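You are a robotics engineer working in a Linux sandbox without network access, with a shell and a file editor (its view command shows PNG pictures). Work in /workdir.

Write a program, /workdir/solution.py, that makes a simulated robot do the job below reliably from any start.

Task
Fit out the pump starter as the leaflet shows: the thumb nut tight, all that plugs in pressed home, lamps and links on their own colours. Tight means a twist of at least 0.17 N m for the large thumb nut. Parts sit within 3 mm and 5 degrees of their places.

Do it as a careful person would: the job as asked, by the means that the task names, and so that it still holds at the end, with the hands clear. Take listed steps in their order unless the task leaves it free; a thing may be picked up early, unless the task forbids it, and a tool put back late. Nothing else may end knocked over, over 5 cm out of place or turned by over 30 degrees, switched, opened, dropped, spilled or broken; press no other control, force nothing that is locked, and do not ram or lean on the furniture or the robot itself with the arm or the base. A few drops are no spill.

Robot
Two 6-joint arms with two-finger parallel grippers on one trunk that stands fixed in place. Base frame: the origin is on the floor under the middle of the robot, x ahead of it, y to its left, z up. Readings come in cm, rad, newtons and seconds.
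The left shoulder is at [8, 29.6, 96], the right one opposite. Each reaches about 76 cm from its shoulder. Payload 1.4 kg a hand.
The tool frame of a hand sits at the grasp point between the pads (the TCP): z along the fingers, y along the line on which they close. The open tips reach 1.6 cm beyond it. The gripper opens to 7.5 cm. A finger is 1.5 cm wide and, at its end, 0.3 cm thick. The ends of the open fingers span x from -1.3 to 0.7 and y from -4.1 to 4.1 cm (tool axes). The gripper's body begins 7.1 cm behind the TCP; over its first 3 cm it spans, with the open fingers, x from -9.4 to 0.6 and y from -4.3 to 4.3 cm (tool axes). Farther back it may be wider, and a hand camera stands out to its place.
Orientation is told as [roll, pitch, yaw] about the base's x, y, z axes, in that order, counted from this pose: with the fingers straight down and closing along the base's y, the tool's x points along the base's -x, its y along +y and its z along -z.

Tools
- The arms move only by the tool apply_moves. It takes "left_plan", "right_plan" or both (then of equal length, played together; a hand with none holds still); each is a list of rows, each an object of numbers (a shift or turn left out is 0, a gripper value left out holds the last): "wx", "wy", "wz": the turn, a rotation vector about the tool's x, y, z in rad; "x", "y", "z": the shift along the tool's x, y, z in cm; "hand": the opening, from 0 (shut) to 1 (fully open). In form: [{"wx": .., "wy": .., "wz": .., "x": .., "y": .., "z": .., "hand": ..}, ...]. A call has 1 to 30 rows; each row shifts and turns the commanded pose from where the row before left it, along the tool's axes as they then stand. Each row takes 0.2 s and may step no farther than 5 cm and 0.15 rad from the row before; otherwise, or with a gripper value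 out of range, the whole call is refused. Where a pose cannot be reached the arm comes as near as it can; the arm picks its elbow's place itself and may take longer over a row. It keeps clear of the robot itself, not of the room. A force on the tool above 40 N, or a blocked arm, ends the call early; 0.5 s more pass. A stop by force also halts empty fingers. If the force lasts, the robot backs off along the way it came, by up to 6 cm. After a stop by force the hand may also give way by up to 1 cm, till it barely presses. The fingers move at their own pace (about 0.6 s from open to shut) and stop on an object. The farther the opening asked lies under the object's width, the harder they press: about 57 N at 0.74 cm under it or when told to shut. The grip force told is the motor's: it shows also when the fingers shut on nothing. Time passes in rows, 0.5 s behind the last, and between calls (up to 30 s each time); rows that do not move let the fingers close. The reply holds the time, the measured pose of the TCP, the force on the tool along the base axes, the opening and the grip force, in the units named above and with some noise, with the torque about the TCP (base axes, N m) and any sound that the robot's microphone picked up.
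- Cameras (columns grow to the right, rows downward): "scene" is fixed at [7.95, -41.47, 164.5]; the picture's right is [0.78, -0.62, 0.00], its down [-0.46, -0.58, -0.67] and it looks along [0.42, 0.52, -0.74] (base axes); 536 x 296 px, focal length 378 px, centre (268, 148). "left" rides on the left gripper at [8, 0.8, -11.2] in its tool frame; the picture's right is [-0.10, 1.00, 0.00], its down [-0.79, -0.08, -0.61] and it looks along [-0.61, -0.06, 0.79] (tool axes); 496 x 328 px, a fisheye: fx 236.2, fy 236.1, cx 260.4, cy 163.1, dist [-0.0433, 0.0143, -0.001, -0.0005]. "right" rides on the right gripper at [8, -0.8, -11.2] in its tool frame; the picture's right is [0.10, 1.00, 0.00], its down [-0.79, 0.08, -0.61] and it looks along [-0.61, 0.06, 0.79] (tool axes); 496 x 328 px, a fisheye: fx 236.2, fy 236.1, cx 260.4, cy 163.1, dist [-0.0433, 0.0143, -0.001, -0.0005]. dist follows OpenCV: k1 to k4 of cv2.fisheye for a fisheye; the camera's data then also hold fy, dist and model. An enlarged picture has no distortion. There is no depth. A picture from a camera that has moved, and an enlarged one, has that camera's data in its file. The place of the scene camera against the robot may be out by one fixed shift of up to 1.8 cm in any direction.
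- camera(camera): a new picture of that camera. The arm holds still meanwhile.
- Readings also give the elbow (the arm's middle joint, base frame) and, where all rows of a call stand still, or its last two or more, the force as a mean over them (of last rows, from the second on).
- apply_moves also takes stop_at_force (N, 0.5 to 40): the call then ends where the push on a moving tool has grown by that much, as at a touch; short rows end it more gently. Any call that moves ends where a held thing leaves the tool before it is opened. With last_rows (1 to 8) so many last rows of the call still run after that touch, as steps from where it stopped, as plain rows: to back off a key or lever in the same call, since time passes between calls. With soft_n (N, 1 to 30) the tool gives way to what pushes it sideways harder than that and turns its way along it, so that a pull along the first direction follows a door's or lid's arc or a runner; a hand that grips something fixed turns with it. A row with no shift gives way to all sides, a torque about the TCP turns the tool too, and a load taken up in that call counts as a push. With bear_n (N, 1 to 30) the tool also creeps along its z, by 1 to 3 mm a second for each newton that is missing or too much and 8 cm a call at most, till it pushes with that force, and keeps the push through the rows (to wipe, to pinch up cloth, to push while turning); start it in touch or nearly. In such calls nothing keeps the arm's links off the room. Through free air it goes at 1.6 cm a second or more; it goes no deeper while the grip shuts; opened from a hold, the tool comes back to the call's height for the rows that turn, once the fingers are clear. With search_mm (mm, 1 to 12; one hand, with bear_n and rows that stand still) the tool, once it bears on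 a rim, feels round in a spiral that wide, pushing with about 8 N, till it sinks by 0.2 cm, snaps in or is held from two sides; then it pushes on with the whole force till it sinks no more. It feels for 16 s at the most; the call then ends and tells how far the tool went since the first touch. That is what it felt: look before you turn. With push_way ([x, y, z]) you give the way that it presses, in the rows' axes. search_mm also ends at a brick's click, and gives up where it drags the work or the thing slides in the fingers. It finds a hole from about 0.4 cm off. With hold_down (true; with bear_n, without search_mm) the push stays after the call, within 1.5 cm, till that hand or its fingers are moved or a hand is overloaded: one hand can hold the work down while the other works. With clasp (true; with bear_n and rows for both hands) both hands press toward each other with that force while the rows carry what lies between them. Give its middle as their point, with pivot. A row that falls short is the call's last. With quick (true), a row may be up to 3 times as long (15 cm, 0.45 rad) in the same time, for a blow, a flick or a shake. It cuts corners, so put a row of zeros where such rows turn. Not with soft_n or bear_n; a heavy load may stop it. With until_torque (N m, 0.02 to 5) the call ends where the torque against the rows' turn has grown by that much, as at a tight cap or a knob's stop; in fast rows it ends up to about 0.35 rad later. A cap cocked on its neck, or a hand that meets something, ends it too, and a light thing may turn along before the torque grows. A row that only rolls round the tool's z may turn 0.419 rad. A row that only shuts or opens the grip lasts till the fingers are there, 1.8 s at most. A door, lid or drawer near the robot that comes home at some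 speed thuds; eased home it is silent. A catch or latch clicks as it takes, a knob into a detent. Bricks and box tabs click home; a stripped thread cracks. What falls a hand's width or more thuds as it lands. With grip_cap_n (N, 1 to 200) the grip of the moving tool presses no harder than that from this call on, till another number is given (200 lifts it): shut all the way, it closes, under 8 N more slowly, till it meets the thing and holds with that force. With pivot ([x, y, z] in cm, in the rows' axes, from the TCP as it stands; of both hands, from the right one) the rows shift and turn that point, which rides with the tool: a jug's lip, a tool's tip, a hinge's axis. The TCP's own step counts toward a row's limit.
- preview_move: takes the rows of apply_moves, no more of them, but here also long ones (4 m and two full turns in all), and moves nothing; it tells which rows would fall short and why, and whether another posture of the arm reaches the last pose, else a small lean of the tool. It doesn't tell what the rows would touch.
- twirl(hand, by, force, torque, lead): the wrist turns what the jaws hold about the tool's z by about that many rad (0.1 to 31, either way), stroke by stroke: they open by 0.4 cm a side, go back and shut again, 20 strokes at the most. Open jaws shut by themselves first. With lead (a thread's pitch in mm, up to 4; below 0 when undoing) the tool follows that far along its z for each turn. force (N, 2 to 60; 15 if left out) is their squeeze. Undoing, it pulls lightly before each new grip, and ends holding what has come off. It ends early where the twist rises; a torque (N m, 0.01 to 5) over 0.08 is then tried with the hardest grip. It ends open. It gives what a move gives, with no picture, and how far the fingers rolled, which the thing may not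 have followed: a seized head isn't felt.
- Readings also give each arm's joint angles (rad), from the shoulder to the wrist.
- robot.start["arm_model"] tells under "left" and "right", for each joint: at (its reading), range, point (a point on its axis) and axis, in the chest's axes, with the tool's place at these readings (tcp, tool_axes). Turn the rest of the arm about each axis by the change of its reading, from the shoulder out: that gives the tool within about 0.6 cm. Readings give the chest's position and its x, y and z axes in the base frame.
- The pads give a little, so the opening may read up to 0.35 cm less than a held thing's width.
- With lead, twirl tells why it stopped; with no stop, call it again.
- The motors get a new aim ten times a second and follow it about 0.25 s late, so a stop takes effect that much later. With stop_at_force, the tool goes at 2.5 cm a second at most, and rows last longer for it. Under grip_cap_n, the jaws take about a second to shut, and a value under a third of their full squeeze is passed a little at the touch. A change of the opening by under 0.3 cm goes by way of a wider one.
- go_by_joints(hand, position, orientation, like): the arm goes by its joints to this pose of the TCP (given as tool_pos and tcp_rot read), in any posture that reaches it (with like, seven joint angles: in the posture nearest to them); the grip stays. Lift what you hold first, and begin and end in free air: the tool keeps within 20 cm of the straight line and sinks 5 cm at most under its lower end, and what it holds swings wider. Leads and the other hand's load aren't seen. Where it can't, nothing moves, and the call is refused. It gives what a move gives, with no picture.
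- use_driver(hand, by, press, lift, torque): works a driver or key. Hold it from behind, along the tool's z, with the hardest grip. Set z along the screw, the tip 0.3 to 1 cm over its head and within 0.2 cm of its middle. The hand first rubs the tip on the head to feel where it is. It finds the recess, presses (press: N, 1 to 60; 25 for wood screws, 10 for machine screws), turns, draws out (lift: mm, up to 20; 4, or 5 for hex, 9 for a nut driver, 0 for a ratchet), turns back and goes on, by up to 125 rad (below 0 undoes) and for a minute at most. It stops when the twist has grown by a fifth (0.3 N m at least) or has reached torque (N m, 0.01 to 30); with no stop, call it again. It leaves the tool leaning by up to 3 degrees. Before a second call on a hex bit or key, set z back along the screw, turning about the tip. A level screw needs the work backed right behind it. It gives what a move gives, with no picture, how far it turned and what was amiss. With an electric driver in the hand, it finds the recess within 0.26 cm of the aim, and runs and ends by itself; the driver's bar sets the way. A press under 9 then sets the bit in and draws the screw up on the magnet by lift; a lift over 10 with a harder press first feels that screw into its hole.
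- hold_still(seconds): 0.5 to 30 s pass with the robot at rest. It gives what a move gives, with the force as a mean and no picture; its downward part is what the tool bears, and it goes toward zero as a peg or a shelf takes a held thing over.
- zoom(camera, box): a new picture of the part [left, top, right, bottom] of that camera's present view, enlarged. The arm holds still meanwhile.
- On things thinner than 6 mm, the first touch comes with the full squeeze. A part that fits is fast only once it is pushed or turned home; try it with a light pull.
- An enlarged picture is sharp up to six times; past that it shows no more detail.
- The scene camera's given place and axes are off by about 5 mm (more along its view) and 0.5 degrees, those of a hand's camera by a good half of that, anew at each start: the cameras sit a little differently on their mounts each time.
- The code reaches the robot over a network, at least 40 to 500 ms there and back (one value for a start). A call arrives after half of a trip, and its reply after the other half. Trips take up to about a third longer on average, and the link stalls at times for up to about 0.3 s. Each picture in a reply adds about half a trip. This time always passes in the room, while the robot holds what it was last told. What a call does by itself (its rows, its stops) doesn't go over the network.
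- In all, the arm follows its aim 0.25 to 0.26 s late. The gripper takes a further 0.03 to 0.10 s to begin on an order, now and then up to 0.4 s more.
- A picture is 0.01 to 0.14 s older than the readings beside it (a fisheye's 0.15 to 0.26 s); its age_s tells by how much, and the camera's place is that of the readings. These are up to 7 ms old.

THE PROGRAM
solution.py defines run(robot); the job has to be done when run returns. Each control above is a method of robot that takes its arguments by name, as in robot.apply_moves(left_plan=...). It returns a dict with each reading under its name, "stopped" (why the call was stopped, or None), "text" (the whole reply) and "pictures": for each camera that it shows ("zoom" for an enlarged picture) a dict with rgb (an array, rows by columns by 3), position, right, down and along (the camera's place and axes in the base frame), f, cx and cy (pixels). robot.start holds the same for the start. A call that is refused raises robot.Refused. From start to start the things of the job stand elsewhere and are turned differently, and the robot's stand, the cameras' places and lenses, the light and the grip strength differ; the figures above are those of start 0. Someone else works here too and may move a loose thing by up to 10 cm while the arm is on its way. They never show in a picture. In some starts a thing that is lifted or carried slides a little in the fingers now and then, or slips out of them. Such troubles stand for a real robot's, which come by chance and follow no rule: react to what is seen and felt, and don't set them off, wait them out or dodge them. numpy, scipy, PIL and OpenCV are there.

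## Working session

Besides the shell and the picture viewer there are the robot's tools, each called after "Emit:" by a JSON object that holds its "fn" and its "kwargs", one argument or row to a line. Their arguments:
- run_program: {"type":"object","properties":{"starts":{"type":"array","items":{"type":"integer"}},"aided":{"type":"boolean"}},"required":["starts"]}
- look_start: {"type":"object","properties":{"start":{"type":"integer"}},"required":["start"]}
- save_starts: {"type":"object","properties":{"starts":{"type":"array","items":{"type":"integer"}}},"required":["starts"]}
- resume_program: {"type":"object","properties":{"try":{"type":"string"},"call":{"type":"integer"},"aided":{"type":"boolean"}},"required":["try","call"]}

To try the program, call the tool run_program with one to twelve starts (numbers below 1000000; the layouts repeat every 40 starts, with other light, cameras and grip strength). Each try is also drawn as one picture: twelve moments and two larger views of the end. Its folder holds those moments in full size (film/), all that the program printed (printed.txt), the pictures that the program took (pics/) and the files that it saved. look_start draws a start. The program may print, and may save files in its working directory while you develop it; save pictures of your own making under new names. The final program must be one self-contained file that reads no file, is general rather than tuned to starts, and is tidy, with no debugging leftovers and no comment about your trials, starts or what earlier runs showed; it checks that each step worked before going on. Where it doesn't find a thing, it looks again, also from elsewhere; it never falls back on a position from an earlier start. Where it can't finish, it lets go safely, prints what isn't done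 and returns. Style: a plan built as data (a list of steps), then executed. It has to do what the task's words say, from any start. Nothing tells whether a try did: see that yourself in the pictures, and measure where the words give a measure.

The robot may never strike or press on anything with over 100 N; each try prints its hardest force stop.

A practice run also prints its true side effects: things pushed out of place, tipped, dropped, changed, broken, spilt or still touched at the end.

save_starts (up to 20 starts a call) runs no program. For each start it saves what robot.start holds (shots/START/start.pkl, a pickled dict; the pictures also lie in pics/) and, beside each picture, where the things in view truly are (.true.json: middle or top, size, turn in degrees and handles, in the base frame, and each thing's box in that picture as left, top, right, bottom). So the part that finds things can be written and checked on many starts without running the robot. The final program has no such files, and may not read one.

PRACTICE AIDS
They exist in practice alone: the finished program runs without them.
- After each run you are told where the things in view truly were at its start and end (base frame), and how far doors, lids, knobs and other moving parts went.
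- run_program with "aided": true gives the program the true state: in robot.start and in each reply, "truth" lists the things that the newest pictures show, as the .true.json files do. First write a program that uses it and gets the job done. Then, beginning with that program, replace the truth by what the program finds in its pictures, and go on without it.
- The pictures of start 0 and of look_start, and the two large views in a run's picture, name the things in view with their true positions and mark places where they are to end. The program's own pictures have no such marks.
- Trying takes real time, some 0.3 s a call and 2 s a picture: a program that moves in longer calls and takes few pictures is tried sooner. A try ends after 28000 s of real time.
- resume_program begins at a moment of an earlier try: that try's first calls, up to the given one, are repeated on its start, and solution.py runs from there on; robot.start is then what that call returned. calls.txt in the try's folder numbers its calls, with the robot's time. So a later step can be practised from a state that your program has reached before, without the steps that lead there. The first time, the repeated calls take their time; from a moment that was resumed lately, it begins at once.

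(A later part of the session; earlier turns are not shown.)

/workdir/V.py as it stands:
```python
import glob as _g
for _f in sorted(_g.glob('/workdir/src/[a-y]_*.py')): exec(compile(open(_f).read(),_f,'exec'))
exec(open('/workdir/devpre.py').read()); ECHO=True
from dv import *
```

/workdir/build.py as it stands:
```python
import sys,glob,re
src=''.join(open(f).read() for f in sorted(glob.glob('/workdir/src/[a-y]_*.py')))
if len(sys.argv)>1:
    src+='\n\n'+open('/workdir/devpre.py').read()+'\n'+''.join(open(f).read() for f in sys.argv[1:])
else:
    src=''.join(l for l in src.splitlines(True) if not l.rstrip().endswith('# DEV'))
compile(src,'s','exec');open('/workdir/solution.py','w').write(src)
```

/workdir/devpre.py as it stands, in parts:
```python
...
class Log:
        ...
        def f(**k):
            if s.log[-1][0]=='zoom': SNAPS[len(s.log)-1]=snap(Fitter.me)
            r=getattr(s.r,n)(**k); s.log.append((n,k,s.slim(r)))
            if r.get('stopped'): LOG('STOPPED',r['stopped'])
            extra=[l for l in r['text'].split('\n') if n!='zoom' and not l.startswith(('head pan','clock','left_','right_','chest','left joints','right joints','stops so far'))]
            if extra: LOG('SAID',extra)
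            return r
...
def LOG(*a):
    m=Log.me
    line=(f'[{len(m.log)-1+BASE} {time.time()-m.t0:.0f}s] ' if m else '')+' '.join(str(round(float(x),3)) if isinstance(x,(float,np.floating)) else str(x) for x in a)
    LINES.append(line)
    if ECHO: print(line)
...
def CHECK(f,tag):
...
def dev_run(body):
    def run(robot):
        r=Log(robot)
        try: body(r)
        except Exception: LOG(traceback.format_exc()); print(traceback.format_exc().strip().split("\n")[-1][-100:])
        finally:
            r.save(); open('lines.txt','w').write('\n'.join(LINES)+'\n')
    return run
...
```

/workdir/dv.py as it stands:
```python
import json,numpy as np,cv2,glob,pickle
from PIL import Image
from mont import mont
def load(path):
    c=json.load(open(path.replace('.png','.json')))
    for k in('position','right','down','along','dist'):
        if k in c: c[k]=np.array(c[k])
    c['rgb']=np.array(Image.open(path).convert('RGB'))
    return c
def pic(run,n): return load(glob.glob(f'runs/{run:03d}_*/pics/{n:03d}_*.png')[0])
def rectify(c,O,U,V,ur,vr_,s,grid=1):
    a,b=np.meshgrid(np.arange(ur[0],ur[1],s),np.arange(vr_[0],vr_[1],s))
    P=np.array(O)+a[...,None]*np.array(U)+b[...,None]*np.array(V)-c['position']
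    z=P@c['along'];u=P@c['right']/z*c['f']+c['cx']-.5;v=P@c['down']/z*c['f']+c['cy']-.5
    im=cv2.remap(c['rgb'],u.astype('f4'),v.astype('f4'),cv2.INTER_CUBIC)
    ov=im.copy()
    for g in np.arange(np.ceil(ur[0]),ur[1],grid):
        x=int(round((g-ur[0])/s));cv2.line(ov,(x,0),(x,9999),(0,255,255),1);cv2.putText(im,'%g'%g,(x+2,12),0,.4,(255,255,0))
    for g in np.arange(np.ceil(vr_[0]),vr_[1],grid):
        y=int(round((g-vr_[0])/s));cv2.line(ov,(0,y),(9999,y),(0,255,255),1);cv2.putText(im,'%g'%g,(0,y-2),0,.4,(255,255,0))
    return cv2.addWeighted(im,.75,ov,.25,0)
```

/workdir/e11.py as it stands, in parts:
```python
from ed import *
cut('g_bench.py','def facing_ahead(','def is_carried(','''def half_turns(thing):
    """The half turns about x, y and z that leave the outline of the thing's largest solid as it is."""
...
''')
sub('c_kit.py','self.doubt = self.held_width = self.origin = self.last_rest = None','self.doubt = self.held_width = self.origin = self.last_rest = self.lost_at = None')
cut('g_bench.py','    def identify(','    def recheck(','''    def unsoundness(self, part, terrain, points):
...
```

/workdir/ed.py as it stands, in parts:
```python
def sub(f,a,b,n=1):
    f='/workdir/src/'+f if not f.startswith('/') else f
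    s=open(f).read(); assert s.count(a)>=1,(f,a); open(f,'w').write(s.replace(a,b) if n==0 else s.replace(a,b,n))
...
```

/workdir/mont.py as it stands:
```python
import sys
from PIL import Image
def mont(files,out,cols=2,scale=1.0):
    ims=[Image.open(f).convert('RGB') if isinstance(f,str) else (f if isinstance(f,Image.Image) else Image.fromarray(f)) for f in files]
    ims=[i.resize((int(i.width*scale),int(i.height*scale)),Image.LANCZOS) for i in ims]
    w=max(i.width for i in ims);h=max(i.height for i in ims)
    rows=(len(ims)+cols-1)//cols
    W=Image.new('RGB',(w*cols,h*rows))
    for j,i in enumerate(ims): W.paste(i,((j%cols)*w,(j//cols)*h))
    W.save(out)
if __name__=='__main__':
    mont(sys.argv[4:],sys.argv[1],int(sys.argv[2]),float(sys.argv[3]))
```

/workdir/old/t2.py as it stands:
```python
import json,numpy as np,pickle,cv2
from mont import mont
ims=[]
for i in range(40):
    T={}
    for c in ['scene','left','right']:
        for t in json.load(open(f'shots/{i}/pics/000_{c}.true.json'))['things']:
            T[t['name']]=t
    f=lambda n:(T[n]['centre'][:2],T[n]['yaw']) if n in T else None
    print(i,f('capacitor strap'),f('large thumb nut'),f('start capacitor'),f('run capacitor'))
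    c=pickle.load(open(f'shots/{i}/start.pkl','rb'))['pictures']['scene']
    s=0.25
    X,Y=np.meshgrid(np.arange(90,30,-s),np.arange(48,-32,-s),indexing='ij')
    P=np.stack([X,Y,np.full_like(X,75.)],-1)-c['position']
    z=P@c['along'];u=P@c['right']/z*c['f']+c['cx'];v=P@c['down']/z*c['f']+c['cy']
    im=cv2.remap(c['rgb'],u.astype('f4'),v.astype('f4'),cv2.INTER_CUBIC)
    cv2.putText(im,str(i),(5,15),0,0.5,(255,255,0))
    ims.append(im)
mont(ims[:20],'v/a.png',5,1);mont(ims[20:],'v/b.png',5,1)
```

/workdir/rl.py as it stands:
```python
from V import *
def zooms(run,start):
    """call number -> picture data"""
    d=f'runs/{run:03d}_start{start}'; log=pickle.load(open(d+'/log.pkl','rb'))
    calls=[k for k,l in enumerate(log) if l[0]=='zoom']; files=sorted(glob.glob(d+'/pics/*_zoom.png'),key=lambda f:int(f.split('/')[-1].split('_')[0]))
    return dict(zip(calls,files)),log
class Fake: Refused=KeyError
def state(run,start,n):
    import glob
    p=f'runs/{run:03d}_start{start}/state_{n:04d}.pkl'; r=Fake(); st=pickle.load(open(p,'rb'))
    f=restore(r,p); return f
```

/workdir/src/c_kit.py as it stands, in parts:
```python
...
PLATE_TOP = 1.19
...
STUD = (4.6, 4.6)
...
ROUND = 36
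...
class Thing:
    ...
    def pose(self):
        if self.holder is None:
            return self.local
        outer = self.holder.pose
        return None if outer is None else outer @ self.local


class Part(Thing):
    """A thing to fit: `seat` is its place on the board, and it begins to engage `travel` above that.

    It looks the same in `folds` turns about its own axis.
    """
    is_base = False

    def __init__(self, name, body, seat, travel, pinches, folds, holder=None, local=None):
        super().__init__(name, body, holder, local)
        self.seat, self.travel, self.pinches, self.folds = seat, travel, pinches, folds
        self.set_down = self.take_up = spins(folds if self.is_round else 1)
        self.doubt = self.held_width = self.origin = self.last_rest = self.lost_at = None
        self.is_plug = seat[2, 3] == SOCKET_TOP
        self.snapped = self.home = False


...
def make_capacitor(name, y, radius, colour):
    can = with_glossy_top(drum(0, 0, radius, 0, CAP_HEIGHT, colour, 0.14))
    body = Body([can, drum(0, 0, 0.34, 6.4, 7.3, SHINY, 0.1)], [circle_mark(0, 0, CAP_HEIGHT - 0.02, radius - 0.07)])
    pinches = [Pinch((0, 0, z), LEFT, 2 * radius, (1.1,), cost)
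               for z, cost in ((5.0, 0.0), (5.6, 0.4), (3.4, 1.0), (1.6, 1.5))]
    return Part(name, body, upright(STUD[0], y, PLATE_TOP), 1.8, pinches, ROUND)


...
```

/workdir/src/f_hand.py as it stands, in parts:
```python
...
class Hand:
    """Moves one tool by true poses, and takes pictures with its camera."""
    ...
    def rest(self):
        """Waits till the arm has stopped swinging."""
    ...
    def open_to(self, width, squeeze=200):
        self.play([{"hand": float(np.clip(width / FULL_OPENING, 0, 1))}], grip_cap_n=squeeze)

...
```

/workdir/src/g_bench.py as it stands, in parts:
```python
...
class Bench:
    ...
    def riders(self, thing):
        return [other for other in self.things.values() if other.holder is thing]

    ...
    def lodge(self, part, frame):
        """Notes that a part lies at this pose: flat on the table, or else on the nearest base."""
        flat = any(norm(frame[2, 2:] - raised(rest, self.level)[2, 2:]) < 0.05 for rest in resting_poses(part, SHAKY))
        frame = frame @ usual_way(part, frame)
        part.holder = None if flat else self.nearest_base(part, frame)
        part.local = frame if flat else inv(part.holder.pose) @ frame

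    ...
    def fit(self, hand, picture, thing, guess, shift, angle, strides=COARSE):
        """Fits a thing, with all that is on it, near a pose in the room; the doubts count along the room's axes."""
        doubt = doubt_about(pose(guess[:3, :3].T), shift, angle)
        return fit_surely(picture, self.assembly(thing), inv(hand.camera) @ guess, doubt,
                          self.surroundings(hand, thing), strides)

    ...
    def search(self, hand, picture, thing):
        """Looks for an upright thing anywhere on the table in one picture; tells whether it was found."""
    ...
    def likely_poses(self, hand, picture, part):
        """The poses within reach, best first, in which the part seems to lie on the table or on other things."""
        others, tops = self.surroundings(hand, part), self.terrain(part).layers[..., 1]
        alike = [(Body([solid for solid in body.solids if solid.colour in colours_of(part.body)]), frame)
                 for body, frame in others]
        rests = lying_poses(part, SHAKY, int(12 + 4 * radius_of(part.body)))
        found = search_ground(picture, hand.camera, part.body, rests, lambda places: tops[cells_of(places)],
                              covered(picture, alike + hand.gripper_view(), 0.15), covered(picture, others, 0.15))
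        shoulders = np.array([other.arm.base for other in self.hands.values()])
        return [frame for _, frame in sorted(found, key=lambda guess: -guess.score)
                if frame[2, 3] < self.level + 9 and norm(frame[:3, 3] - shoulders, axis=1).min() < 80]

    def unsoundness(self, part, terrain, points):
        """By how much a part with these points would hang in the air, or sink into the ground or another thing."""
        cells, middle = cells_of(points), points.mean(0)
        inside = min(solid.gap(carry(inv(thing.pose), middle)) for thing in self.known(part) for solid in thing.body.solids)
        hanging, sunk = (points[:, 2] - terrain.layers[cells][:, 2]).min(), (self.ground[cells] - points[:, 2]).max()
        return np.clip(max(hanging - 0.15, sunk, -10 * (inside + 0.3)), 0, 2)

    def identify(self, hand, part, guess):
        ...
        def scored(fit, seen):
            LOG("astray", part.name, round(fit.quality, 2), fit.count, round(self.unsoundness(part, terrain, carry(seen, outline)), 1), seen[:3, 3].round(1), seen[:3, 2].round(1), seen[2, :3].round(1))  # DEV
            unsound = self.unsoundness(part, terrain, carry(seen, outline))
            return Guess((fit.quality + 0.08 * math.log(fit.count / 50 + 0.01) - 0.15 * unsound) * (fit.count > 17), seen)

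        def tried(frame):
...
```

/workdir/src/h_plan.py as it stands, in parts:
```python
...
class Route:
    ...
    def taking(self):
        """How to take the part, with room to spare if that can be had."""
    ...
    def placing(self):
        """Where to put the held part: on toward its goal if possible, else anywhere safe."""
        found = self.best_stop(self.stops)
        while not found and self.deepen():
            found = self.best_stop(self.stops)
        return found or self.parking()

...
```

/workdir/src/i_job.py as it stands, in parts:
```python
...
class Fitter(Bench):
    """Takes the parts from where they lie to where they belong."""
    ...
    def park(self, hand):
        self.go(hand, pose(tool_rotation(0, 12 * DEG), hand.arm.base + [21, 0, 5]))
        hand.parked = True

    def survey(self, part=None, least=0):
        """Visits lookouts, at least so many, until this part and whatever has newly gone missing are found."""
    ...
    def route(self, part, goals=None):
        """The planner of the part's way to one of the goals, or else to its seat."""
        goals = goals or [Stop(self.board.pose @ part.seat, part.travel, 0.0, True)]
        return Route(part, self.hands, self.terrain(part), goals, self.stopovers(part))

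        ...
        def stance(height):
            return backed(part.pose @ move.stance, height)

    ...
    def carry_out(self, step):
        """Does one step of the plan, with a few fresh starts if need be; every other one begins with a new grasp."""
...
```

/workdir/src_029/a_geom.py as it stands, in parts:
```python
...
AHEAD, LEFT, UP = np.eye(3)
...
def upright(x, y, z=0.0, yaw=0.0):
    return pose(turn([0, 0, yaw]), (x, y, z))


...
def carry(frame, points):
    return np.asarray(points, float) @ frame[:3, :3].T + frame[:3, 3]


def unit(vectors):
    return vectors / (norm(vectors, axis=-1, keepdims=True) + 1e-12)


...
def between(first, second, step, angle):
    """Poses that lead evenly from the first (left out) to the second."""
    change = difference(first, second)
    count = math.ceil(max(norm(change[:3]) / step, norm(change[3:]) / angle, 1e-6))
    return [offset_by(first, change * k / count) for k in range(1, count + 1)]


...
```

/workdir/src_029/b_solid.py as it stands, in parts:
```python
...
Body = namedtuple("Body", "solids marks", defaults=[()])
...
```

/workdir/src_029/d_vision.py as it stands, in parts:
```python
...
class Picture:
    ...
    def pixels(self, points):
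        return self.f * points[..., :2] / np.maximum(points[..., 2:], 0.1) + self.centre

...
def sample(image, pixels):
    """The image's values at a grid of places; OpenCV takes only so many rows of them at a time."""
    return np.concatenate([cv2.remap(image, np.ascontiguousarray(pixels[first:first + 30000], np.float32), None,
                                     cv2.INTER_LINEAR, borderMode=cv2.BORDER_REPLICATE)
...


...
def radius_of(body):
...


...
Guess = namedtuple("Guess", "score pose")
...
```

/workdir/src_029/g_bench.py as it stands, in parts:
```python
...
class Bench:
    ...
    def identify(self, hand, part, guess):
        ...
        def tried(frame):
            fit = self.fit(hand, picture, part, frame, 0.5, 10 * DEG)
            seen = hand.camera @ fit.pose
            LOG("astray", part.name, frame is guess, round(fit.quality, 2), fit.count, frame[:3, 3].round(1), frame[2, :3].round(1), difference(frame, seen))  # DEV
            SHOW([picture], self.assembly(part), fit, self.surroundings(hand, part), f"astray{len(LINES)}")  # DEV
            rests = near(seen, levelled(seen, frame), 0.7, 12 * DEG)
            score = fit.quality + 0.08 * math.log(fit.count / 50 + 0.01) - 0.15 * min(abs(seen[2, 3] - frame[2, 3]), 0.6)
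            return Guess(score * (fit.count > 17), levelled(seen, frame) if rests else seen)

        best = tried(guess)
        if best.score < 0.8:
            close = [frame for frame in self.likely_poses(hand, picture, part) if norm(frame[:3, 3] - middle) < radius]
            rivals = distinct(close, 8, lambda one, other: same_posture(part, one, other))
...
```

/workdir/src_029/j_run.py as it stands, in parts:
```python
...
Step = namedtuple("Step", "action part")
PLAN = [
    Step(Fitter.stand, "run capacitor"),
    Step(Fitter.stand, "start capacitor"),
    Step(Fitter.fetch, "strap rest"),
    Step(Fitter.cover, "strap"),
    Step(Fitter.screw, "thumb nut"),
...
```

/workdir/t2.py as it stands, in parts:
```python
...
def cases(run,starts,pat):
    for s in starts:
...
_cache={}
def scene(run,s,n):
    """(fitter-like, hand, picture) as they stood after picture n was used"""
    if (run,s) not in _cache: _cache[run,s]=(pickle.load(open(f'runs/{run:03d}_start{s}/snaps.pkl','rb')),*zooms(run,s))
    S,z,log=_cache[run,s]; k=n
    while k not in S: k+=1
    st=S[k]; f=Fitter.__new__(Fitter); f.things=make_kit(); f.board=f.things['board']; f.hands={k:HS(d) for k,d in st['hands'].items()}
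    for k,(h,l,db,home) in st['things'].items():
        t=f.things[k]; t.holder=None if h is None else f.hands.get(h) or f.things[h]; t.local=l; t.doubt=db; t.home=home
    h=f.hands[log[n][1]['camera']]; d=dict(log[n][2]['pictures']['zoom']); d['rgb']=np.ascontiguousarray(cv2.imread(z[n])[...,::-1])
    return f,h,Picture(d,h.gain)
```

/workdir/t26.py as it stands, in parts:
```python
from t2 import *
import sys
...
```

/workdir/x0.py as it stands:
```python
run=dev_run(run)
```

View /workdir/v/a.png

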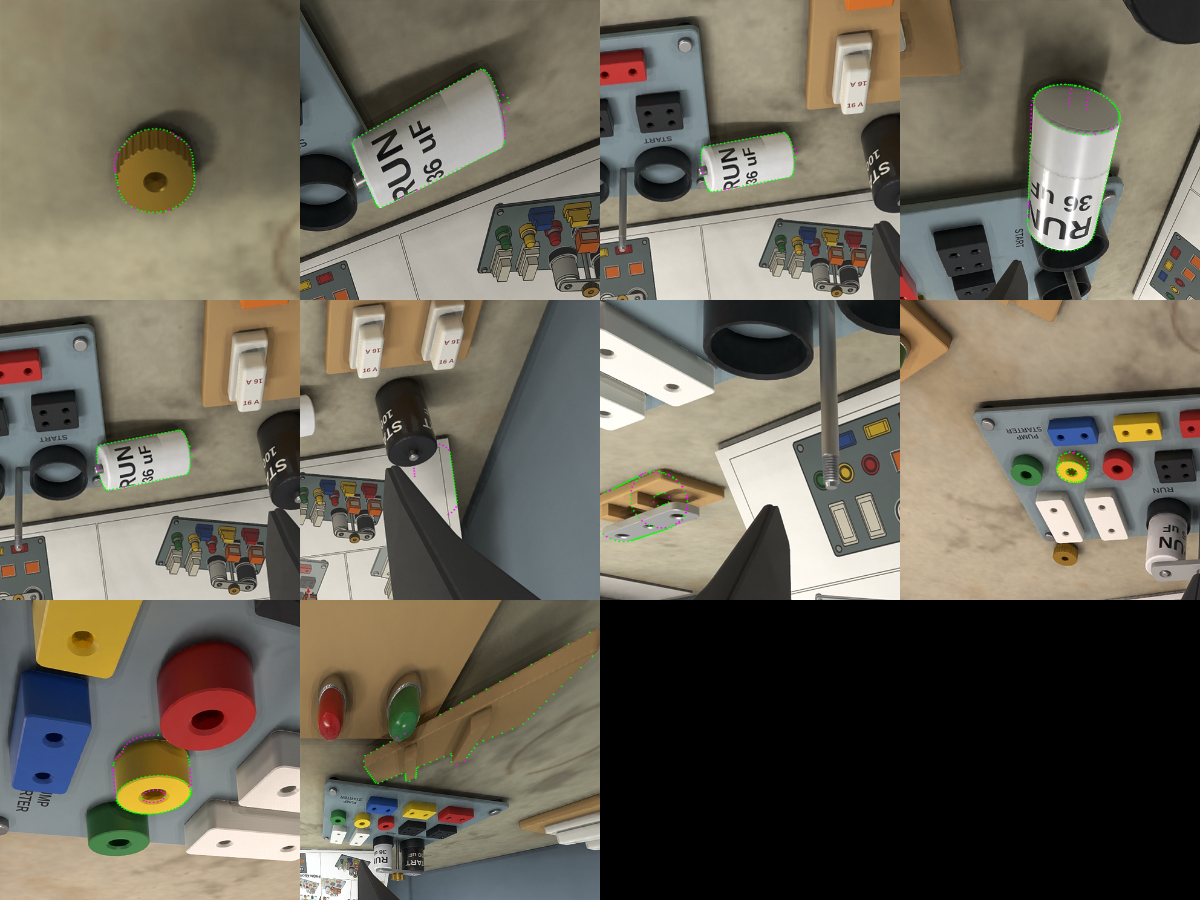

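```bash
cd /workdir && sed -n 1,75p src/d_vision.py; grep -n "def colours_of" -A3 src/*.py; grep -n "def covered" -A14 src/d_vision.py
```

```text
# ---------------------------------------------------------------- pictures and model fitting

def colour_features(rgb):
    logs = np.log(np.asarray(rgb, np.float32) + 10)
    return np.stack([logs[..., 0] - logs[..., 1], logs[..., 2] - logs[..., 1], logs.mean(-1)], -1)


def colour_table():
    """For each of 64^3 colours, the probability of each material."""
    levels = np.arange(64) * 4 + 1.5
    features = colour_features(np.stack(np.meshgrid(levels, levels, levels, indexing="ij"), -1).reshape(-1, 3))
    table = np.full((len(features), len(MATERIALS)), 1e-5, np.float32)
    for material, shades in SHADES.items():
        for share, *numbers in shades:
            whiten = np.zeros((3, 3), np.float32)
            whiten[np.triu_indices(3)] = numbers[3:]
            distance = (((features - np.float32(numbers[:3])) @ whiten) ** 2).sum(1)
            table[:, material] += share * whiten.diagonal().prod() * (1 + distance / 8) ** -5.5
    table[-1, GLARE] = 1e6
    return table / table.sum(1, keepdims=True)


class Picture:
    """An undistorted picture, with blurred copies of its colours and of its material maps."""
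    WAYS = 6
    table, least_tint = None, 0.1

    def __init__(self, data, gain=1.0):
        if Picture.table is None:
            Picture.table = colour_table()
        self.rgb, self.f = data["rgb"], data["f"]
        self.centre = np.array([data["cx"], data["cy"]]) - 0.5
        self.size = np.array(self.rgb.shape[1::-1])
        self.smooth = cv2.GaussianBlur(self.rgb.astype(np.float32), (0, 0), 0.8)
        self.set_gain(gain)

    def set_gain(self, gain):
        level = np.clip(self.smooth * gain / 4, 0, 63).astype(np.int32)
        self.index = level[..., 0] * 4096 + level[..., 1] * 64 + level[..., 2]
        self.index[self.smooth[..., :2].min(2) > 246] = len(Picture.table) - 1
        self.maps = {}

    def material(self, colour, blur=0.0):
        if (colour, blur) not in self.maps:
            self.maps[colour, blur] = (cv2.GaussianBlur(self.material(colour), (0, 0), blur) if blur else
                                       Picture.table[:, LOOK_ALIKE.get(colour, [colour])].sum(1)[self.index])
        return self.maps[colour, blur]

    def edge_map(self, way, reach):
        """How clear an edge, lying across one of the WAYS, comes within so many pixels of each place."""
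        if "edges" not in self.maps:
            shade = np.sqrt(self.smooth + 10)
            slopes = np.stack([cv2.Sobel(shade, -1, *order, scale=0.25) for order in ((1, 0), (0, 1))], -1)
            angles = np.arange(self.WAYS) * math.pi / self.WAYS
            across = norm(slopes @ np.float32([np.cos(angles), np.sin(angles)]), axis=2)
            self.maps["edges"] = across / (across + 0.6) * (across / (across.max(2, keepdims=True) + 1e-6)) ** 4
        grown = cv2.dilate(np.ascontiguousarray(self.maps["edges"][..., way]), np.ones((reach + 1, reach + 1)))
        return cv2.GaussianBlur(grown, (0, 0), reach / 2)

    def pixels(self, points):
        return self.f * points[..., :2] / np.maximum(points[..., 2:], 0.1) + self.centre

    def shows(self, pixels, border=2):
        return ((pixels > border) & (pixels < self.size - 1 - border)).all(-1)


def sample(image, pixels):
    """The image's values at a grid of places; OpenCV takes only so many rows of them at a time."""
    return np.concatenate([cv2.remap(image, np.ascontiguousarray(pixels[first:first + 30000], np.float32), None,
                                     cv2.INTER_LINEAR, borderMode=cv2.BORDER_REPLICATE)
                           for first in range(0, len(pixels), 30000)])


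def pixels_of(picture, frames, points):
    """Where the points show for each of a stack of poses in the camera frame."""
src/d_vision.py:283:def colours_of(body):
src/d_vision.py-284-    return {piece.colour for piece in [*body.solids, *body.marks] if piece.colour >= 0}
src/d_vision.py-285-
src/d_vision.py-286-
275:def covered(picture, scene, margin):
276-    """A map of the pixels that the bodies, given in the camera frame, take up."""
277-    grid = np.stack(np.meshgrid(*(np.arange(1.5, size, 4) for size in picture.size)), -1)
278-    rays = unit(np.dstack([(grid - picture.centre) / picture.f, np.ones(grid.shape[:2])]))
279-    hit = np.isfinite(first_hits(scene, np.zeros(3), rays.reshape(-1, 3), margin)[0])
280-    return cv2.resize(hit.reshape(grid.shape[:2]).astype(np.float32), tuple(picture.size.tolist()))
281-
282-
283-def colours_of(body):
284-    return {piece.colour for piece in [*body.solids, *body.marks] if piece.colour >= 0}
285-
286-
287-def radius_of(body):
288-    return max(norm(solid.points[:, :2], axis=1).max() for solid in body.solids)
289-
```

```bash
cd /workdir && grep -n "LOOK_ALIKE" src/*.py | head; cat > e13.py <<'EOF'
from ed import *
sub('d_vision.py','def colours_of(body):','''def print_bias(picture, frame, radius):
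    """For a can at this pose in the camera frame: 1 if only its upper half shows print, -1 if only its lower half."""
    eye = inv(frame)[:3, 3]
    angles = math.atan2(eye[1], eye[0]) + np.linspace(-1.1, 1.1, 24)
    side = np.c_[np.cos(angles), np.sin(angles), 0 * angles] * radius + np.linspace(0.3 * UP, 6.3 * UP, 41)[:, None]
    shades = np.sqrt(sample(picture.smooth, picture.pixels(carry(frame, side))).mean(2))
    lower, upper = np.maximum(np.abs(np.diff(shades, axis=0)) - 0.5, 0).reshape(2, -1).mean(1)
    return (upper - lower) / (upper + lower + 0.05)


def colours_of(body):''')
EOF
python e13.py; cat > t34.py <<'EOF'
from t2 import *
import re
res={}
for run,ss in ((25,[x.split('start')[1] for x in glob.glob('runs/025_start*')]),(29,[37,69,124,142,29,149,117])):
  for s in ss:
    s=int(s)
    for _,n,l in list(cases(run,[s],r'(track \w+|measure) (run|start) capacitor'))[::2][:10]:
        m=re.search(r'(run|start) capacitor ([\d.]+) (\d+)',l)
        if float(m[2])<.6: continue
        try: f,h,pc=scene(run,s,n)
        except Exception: continue
        t=f.things[m[1]+' capacitor']
        if t.pose is None: continue
        T=inv(h.camera)@t.pose; r=t.pinches[0].width/2
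        res.setdefault(m[1]+' '+l.split()[2],[]).append(round(float(print_bias(pc,T,r)),2))
    _cache.clear()
for k,v in res.items(): print(k,len(v),np.percentile(v,[0,5,10,25,50,75,100]))
EOF
sed -i 's/^from t2 import \*/from t2 import *\nfrom t2 import _cache/' t34.py; OMP_NUM_THREADS=1 python t34.py 2>&1 | tail
```

```text
src/a_mat.py:5:LOOK_ALIKE = {WHITE: [WHITE, GLARE], YELLOW: [YELLOW, BRASS], BRASS: [BRASS, YELLOW, WOOD, GLARE]}
src/d_vision.py:46:                                       Picture.table[:, LOOK_ALIKE.get(colour, [colour])].sum(1)[self.index])
Still running in the background as job /tmp/bash_jobs.1000/e630a5379e01 (pid 12884).
```

```bash
cd /workdir && kill -- -$(cat /tmp/bash_jobs.1000/e630a5379e01/pid); sed -i 's/    while k not in S: k+=1/    k=min(j for j in S if j>=n)/' t2.py; OMP_NUM_THREADS=1 timeout 200 python t34.py 2>&1 | tail
```

```text
run track 67 [0.    0.193 0.216 0.42  0.61  0.66  0.73 ]
run measure 8 [0.06  0.099 0.137 0.23  0.27  0.335 0.38 ]
start track 31 [0.44  0.535 0.56  0.57  0.68  0.735 0.77 ]
start measure 7 [0.23  0.233 0.236 0.255 0.28  0.33  0.38 ]
```

```bash
cd /workdir && cat > e14.py <<'EOF'
from ed import *
sub('g_bench.py','''        alike = [(Body([solid for solid in body.solids if solid.colour in colours_of(part.body)]), frame)
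                 for body, frame in others]
''','''        tints = colours_of(part.body) | {YELLOW for colour in colours_of(part.body) if colour == BRASS}
        alike = [(Body([solid for solid in body.solids if solid.colour in tints]), frame) for body, frame in others]
''')
sub('g_bench.py','''            unsound = self.unsoundness(part, terrain, carry(seen, outline))
            return Guess((fit.quality + 0.08 * math.log(fit.count / 50 + 0.01) - 0.15 * unsound) * (fit.count > 17), seen)
''','''            score = fit.quality + 0.08 * math.log(fit.count / 50 + 0.01)
            score -= 0.15 * self.unsoundness(part, terrain, carry(seen, outline))
            if part.is_printed:
                score += 0.2 * (print_bias(picture, fit.pose, radius_of(part.body)) - 0.3)
            return Guess(score * (fit.count > 17), seen)
''')
sub('c_kit.py','    is_base = False\n','    is_base = is_printed = False\n')
sub('c_kit.py','''    return Part(name, body, upright(STUD[0], y, PLATE_TOP), 1.8, pinches, ROUND)
''','''    capacitor = Part(name, body, upright(STUD[0], y, PLATE_TOP), 1.8, pinches, ROUND)
    capacitor.is_printed = True
    return capacitor
''')
EOF
python e14.py; OMP_NUM_THREADS=1 timeout 200 python t26.py 2>&1 | grep -v ' s$' | cut -c1-150; cat t32.py
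```

```text
--- 139 884
identified thumb nut 0.805 [42.  10.2 75.1] [ 0.99 -0.   -0.17]
--- 117 61
identified run capacitor 0.967 [65.  26.4 75.6] [-0.08 -0.97  0.21]
--- 117 79
identified run capacitor 0.95 [65.5 26.4 75.3] [-0.13 -0.96  0.25]
--- 117 89
identified run capacitor 0.945 [64.9 26.5 75.7] [-0.07 -0.98  0.21]
--- 117 105
identified run capacitor 0.978 [65.  26.5 75.6] [-0.08 -0.97  0.21]
--- 117 107
identified run capacitor 0.678 [72.7 37.9 81.1] [-0.13  0.07 -0.99]
--- 117 63
identified run capacitor 0.492 [ 77.  -11.4  76.3] [-0.34  0.93  0.13]
--- 29 385
identified thumb nut 0.958 [56.6  2.7 76.1] [0. 0. 1.]
--- 29 395
identified thumb nut 0.776 [57.6  3.1 75.2] [-0.01  0.02  1.  ]
--- 142 776
identified strap rest 0.963 [46.5  2.4 76.2] [0.36 0.24 0.9 ]
from rl import *
import sys,time
from t_plan import desc
import V; V.ECHO=True
run,s,n=map(int,sys.argv[1:4]); f=state(run,s,n); f.shunned=[]; p=f.things[sys.argv[4]]
print(p.pose.round(2),p.holder and p.holder.name,f.level)
t=time.time(); r=f.route(p); print(len(r.stopovers),'stopovers',[(s.place[:3,3].round(0).tolist(),s.place[:3,2].round(1).tolist()) for s in r.stopovers][:12])
first,turns=r.stances(Stop(p.pose,1.0),p.take_up,True); G=r.grasps.tools
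ang=np.degrees(np.arctan2(G[:,0,2],-G[:,2,2]))
for h,row in zip('lr',first): print(h,'take',[(int(round(a)),round(float(row[abs(ang-a)<1].min()),1)) for a in np.unique(ang.round()) if np.isfinite(row[abs(ang-a)<1].min())])
for k in range(3):
    on=r.onward()
    for h,row in zip('lr',on): print(h,'onward',k,[(int(round(a)),round(float(row[abs(ang-a)<1].min()),1)) for a in np.unique(ang.round()) if np.isfinite(row[abs(ang-a)<1].min())])
    r.deepen()
print(time.time()-t)
```

```bash
cd /workdir && python build.py x0.py && ls runs/029_start117/state* runs/029_start142/state* | tail -30 | tr '\n' ' ' | sed 's/runs.029_start//g'; cat > t35.py <<'EOF'
from rl import *
import V; V.ECHO=True
def axis_pose(p,a):
    return pose(Rotation.align_vectors([unit(np.array(a))],[UP])[0].as_matrix(),p)
def plan(f,p,goals=None):
    t=time.time(); txt=''
    try:
        for _ in range(5):
            r=f.route(p,goals); m=r.taking(); txt+=f'{m.cost:.1f}{m.hand.side[0]}'+('!' if r.margin<1 else '')+f' z{m.stance[2,3]:.1f}'
            p.last_rest=p.pose; p.holder,p.local=m.hand,inv(m.stance); m.hand.width=m.width; st,pl=r.placing(); f.lodge(p,pl)
            if st.is_goal: break
            txt+=f' > {pl[:3,3].round(0)}{pl[2,:3].round(1)} '
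    except Trouble as e: txt+=str(e)
    print(p.name,txt,f'{time.time()-t:.0f}s',flush=True)
if __name__=='__main__':
    f=state(29,117,65); f.shunned=[]; p=f.things['run capacitor']; f.lodge(p,axis_pose([65,26.45,75.65],[-.08,-.97,.21])); plan(f,p)
    f=state(29,149,131); f.shunned=[]; p=f.things['run capacitor']; print(p.pose[:3,2:].T); plan(f,p)
EOF
OMP_NUM_THREADS=1 timeout 300 python t35.py 2>&1 | grep -v ^placing
```

```text
117/state_0054.pkl 117/state_0065.pkl 117/state_0067.pkl 117/state_0071.pkl 117/state_0089.pkl 117/state_0091.pkl 117/state_0095.pkl 117/state_0098.pkl 117/state_0124.pkl 117/state_0126.pkl 142/state_0061.pkl 142/state_0084.pkl 142/state_0092.pkl 142/state_0153.pkl 142/state_0179.pkl 142/state_0207.pkl 142/state_0238.pkl 142/state_0267.pkl 142/state_0295.pkl 142/state_0328.pkl 142/state_0365.pkl 142/state_0388.pkl 142/state_0407.pkl 142/state_0440.pkl 142/state_0467.pkl 142/state_0488.pkl 142/state_0523.pkl 142/state_0742.pkl 142/state_0767.pkl 142/state_0768.pkl run capacitor 8.7l z5.1 > [46.  1. 76.][-0.4  0.9  0. ] 6.0r z5.2 5s
[[ 0.858  0.513  0.   ]
 [42.775  4.547 75.387]]
run capacitor 12.6r z4.8 > [42.  1. 75.][0.6 0.8 0. ] 8.7r z5.2 3s
```

```bash
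cd /workdir && cat > x1.py <<'EOF'
def body(r):
    seed=int(abs(r.start['left_tool_pos'][0]*1000+r.start['right_tool_pos'][1]*77))
    rng=np.random.default_rng(seed); f=Fitter(r); f.survey(least=4)
    follow=Hand.follow; armed=[False]
    def slipping(hand,route):
        if armed[0] and f.riders(hand):
            armed[0]=False
            tools=[t for pair in zip([hand.pose,*route],route) for t in between(*pair,1.0,0.12)]
            k=int(rng.uniform(0,.9)*len(tools)); follow(hand,[t for t in tools[:k+1][::3]]+[tools[k]])
            LOG('DROP',f.riders(hand)[0].name,f.riders(hand)[0].pose[:3,3].round(1))
            hand.open_to(hand.width+1.5); hand.rest(); hand.open_to(0); return 'slipped'
        return follow(hand,route)
    Hand.follow=slipping
    if rng.uniform()<.5:
        c=rng.integers(2)
        todo=[(PLAN[0],c==0),(PLAN[1],c==1),(PLAN[2],0),(PLAN[3],1),(Step(Fitter.start_thread,'thumb nut'),1)]
    else:
        todo=[(PLAN[rng.choice(g)],1) for g in ([0,1],[6,7],[8,9],[10,11,12],[13,14,15])]
    for step,drop in todo:
        armed[0]=bool(drop)
        try: f.carry_out(step); print(step.part,'ok')
        except Trouble as t:
            print(step.part,'FAILED'); LOG('FAILED',step.part)
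            if len(todo[2])and todo[2][0] is PLAN[2]: break
            f.things[step.part].holder=f.things[step.part].local=None; f.things.pop(step.part)
        CHECK(f,'done')
    for h in f.hands.values(): f.park(h)
run=dev_run(body)
EOF
python build.py x1.py; rm -rf runs/02[0-4]_*/pics runs/01*/pics; df -h . | tail -1
```

```text
/dev/vda        252G  5.2G   77G   7% /
```

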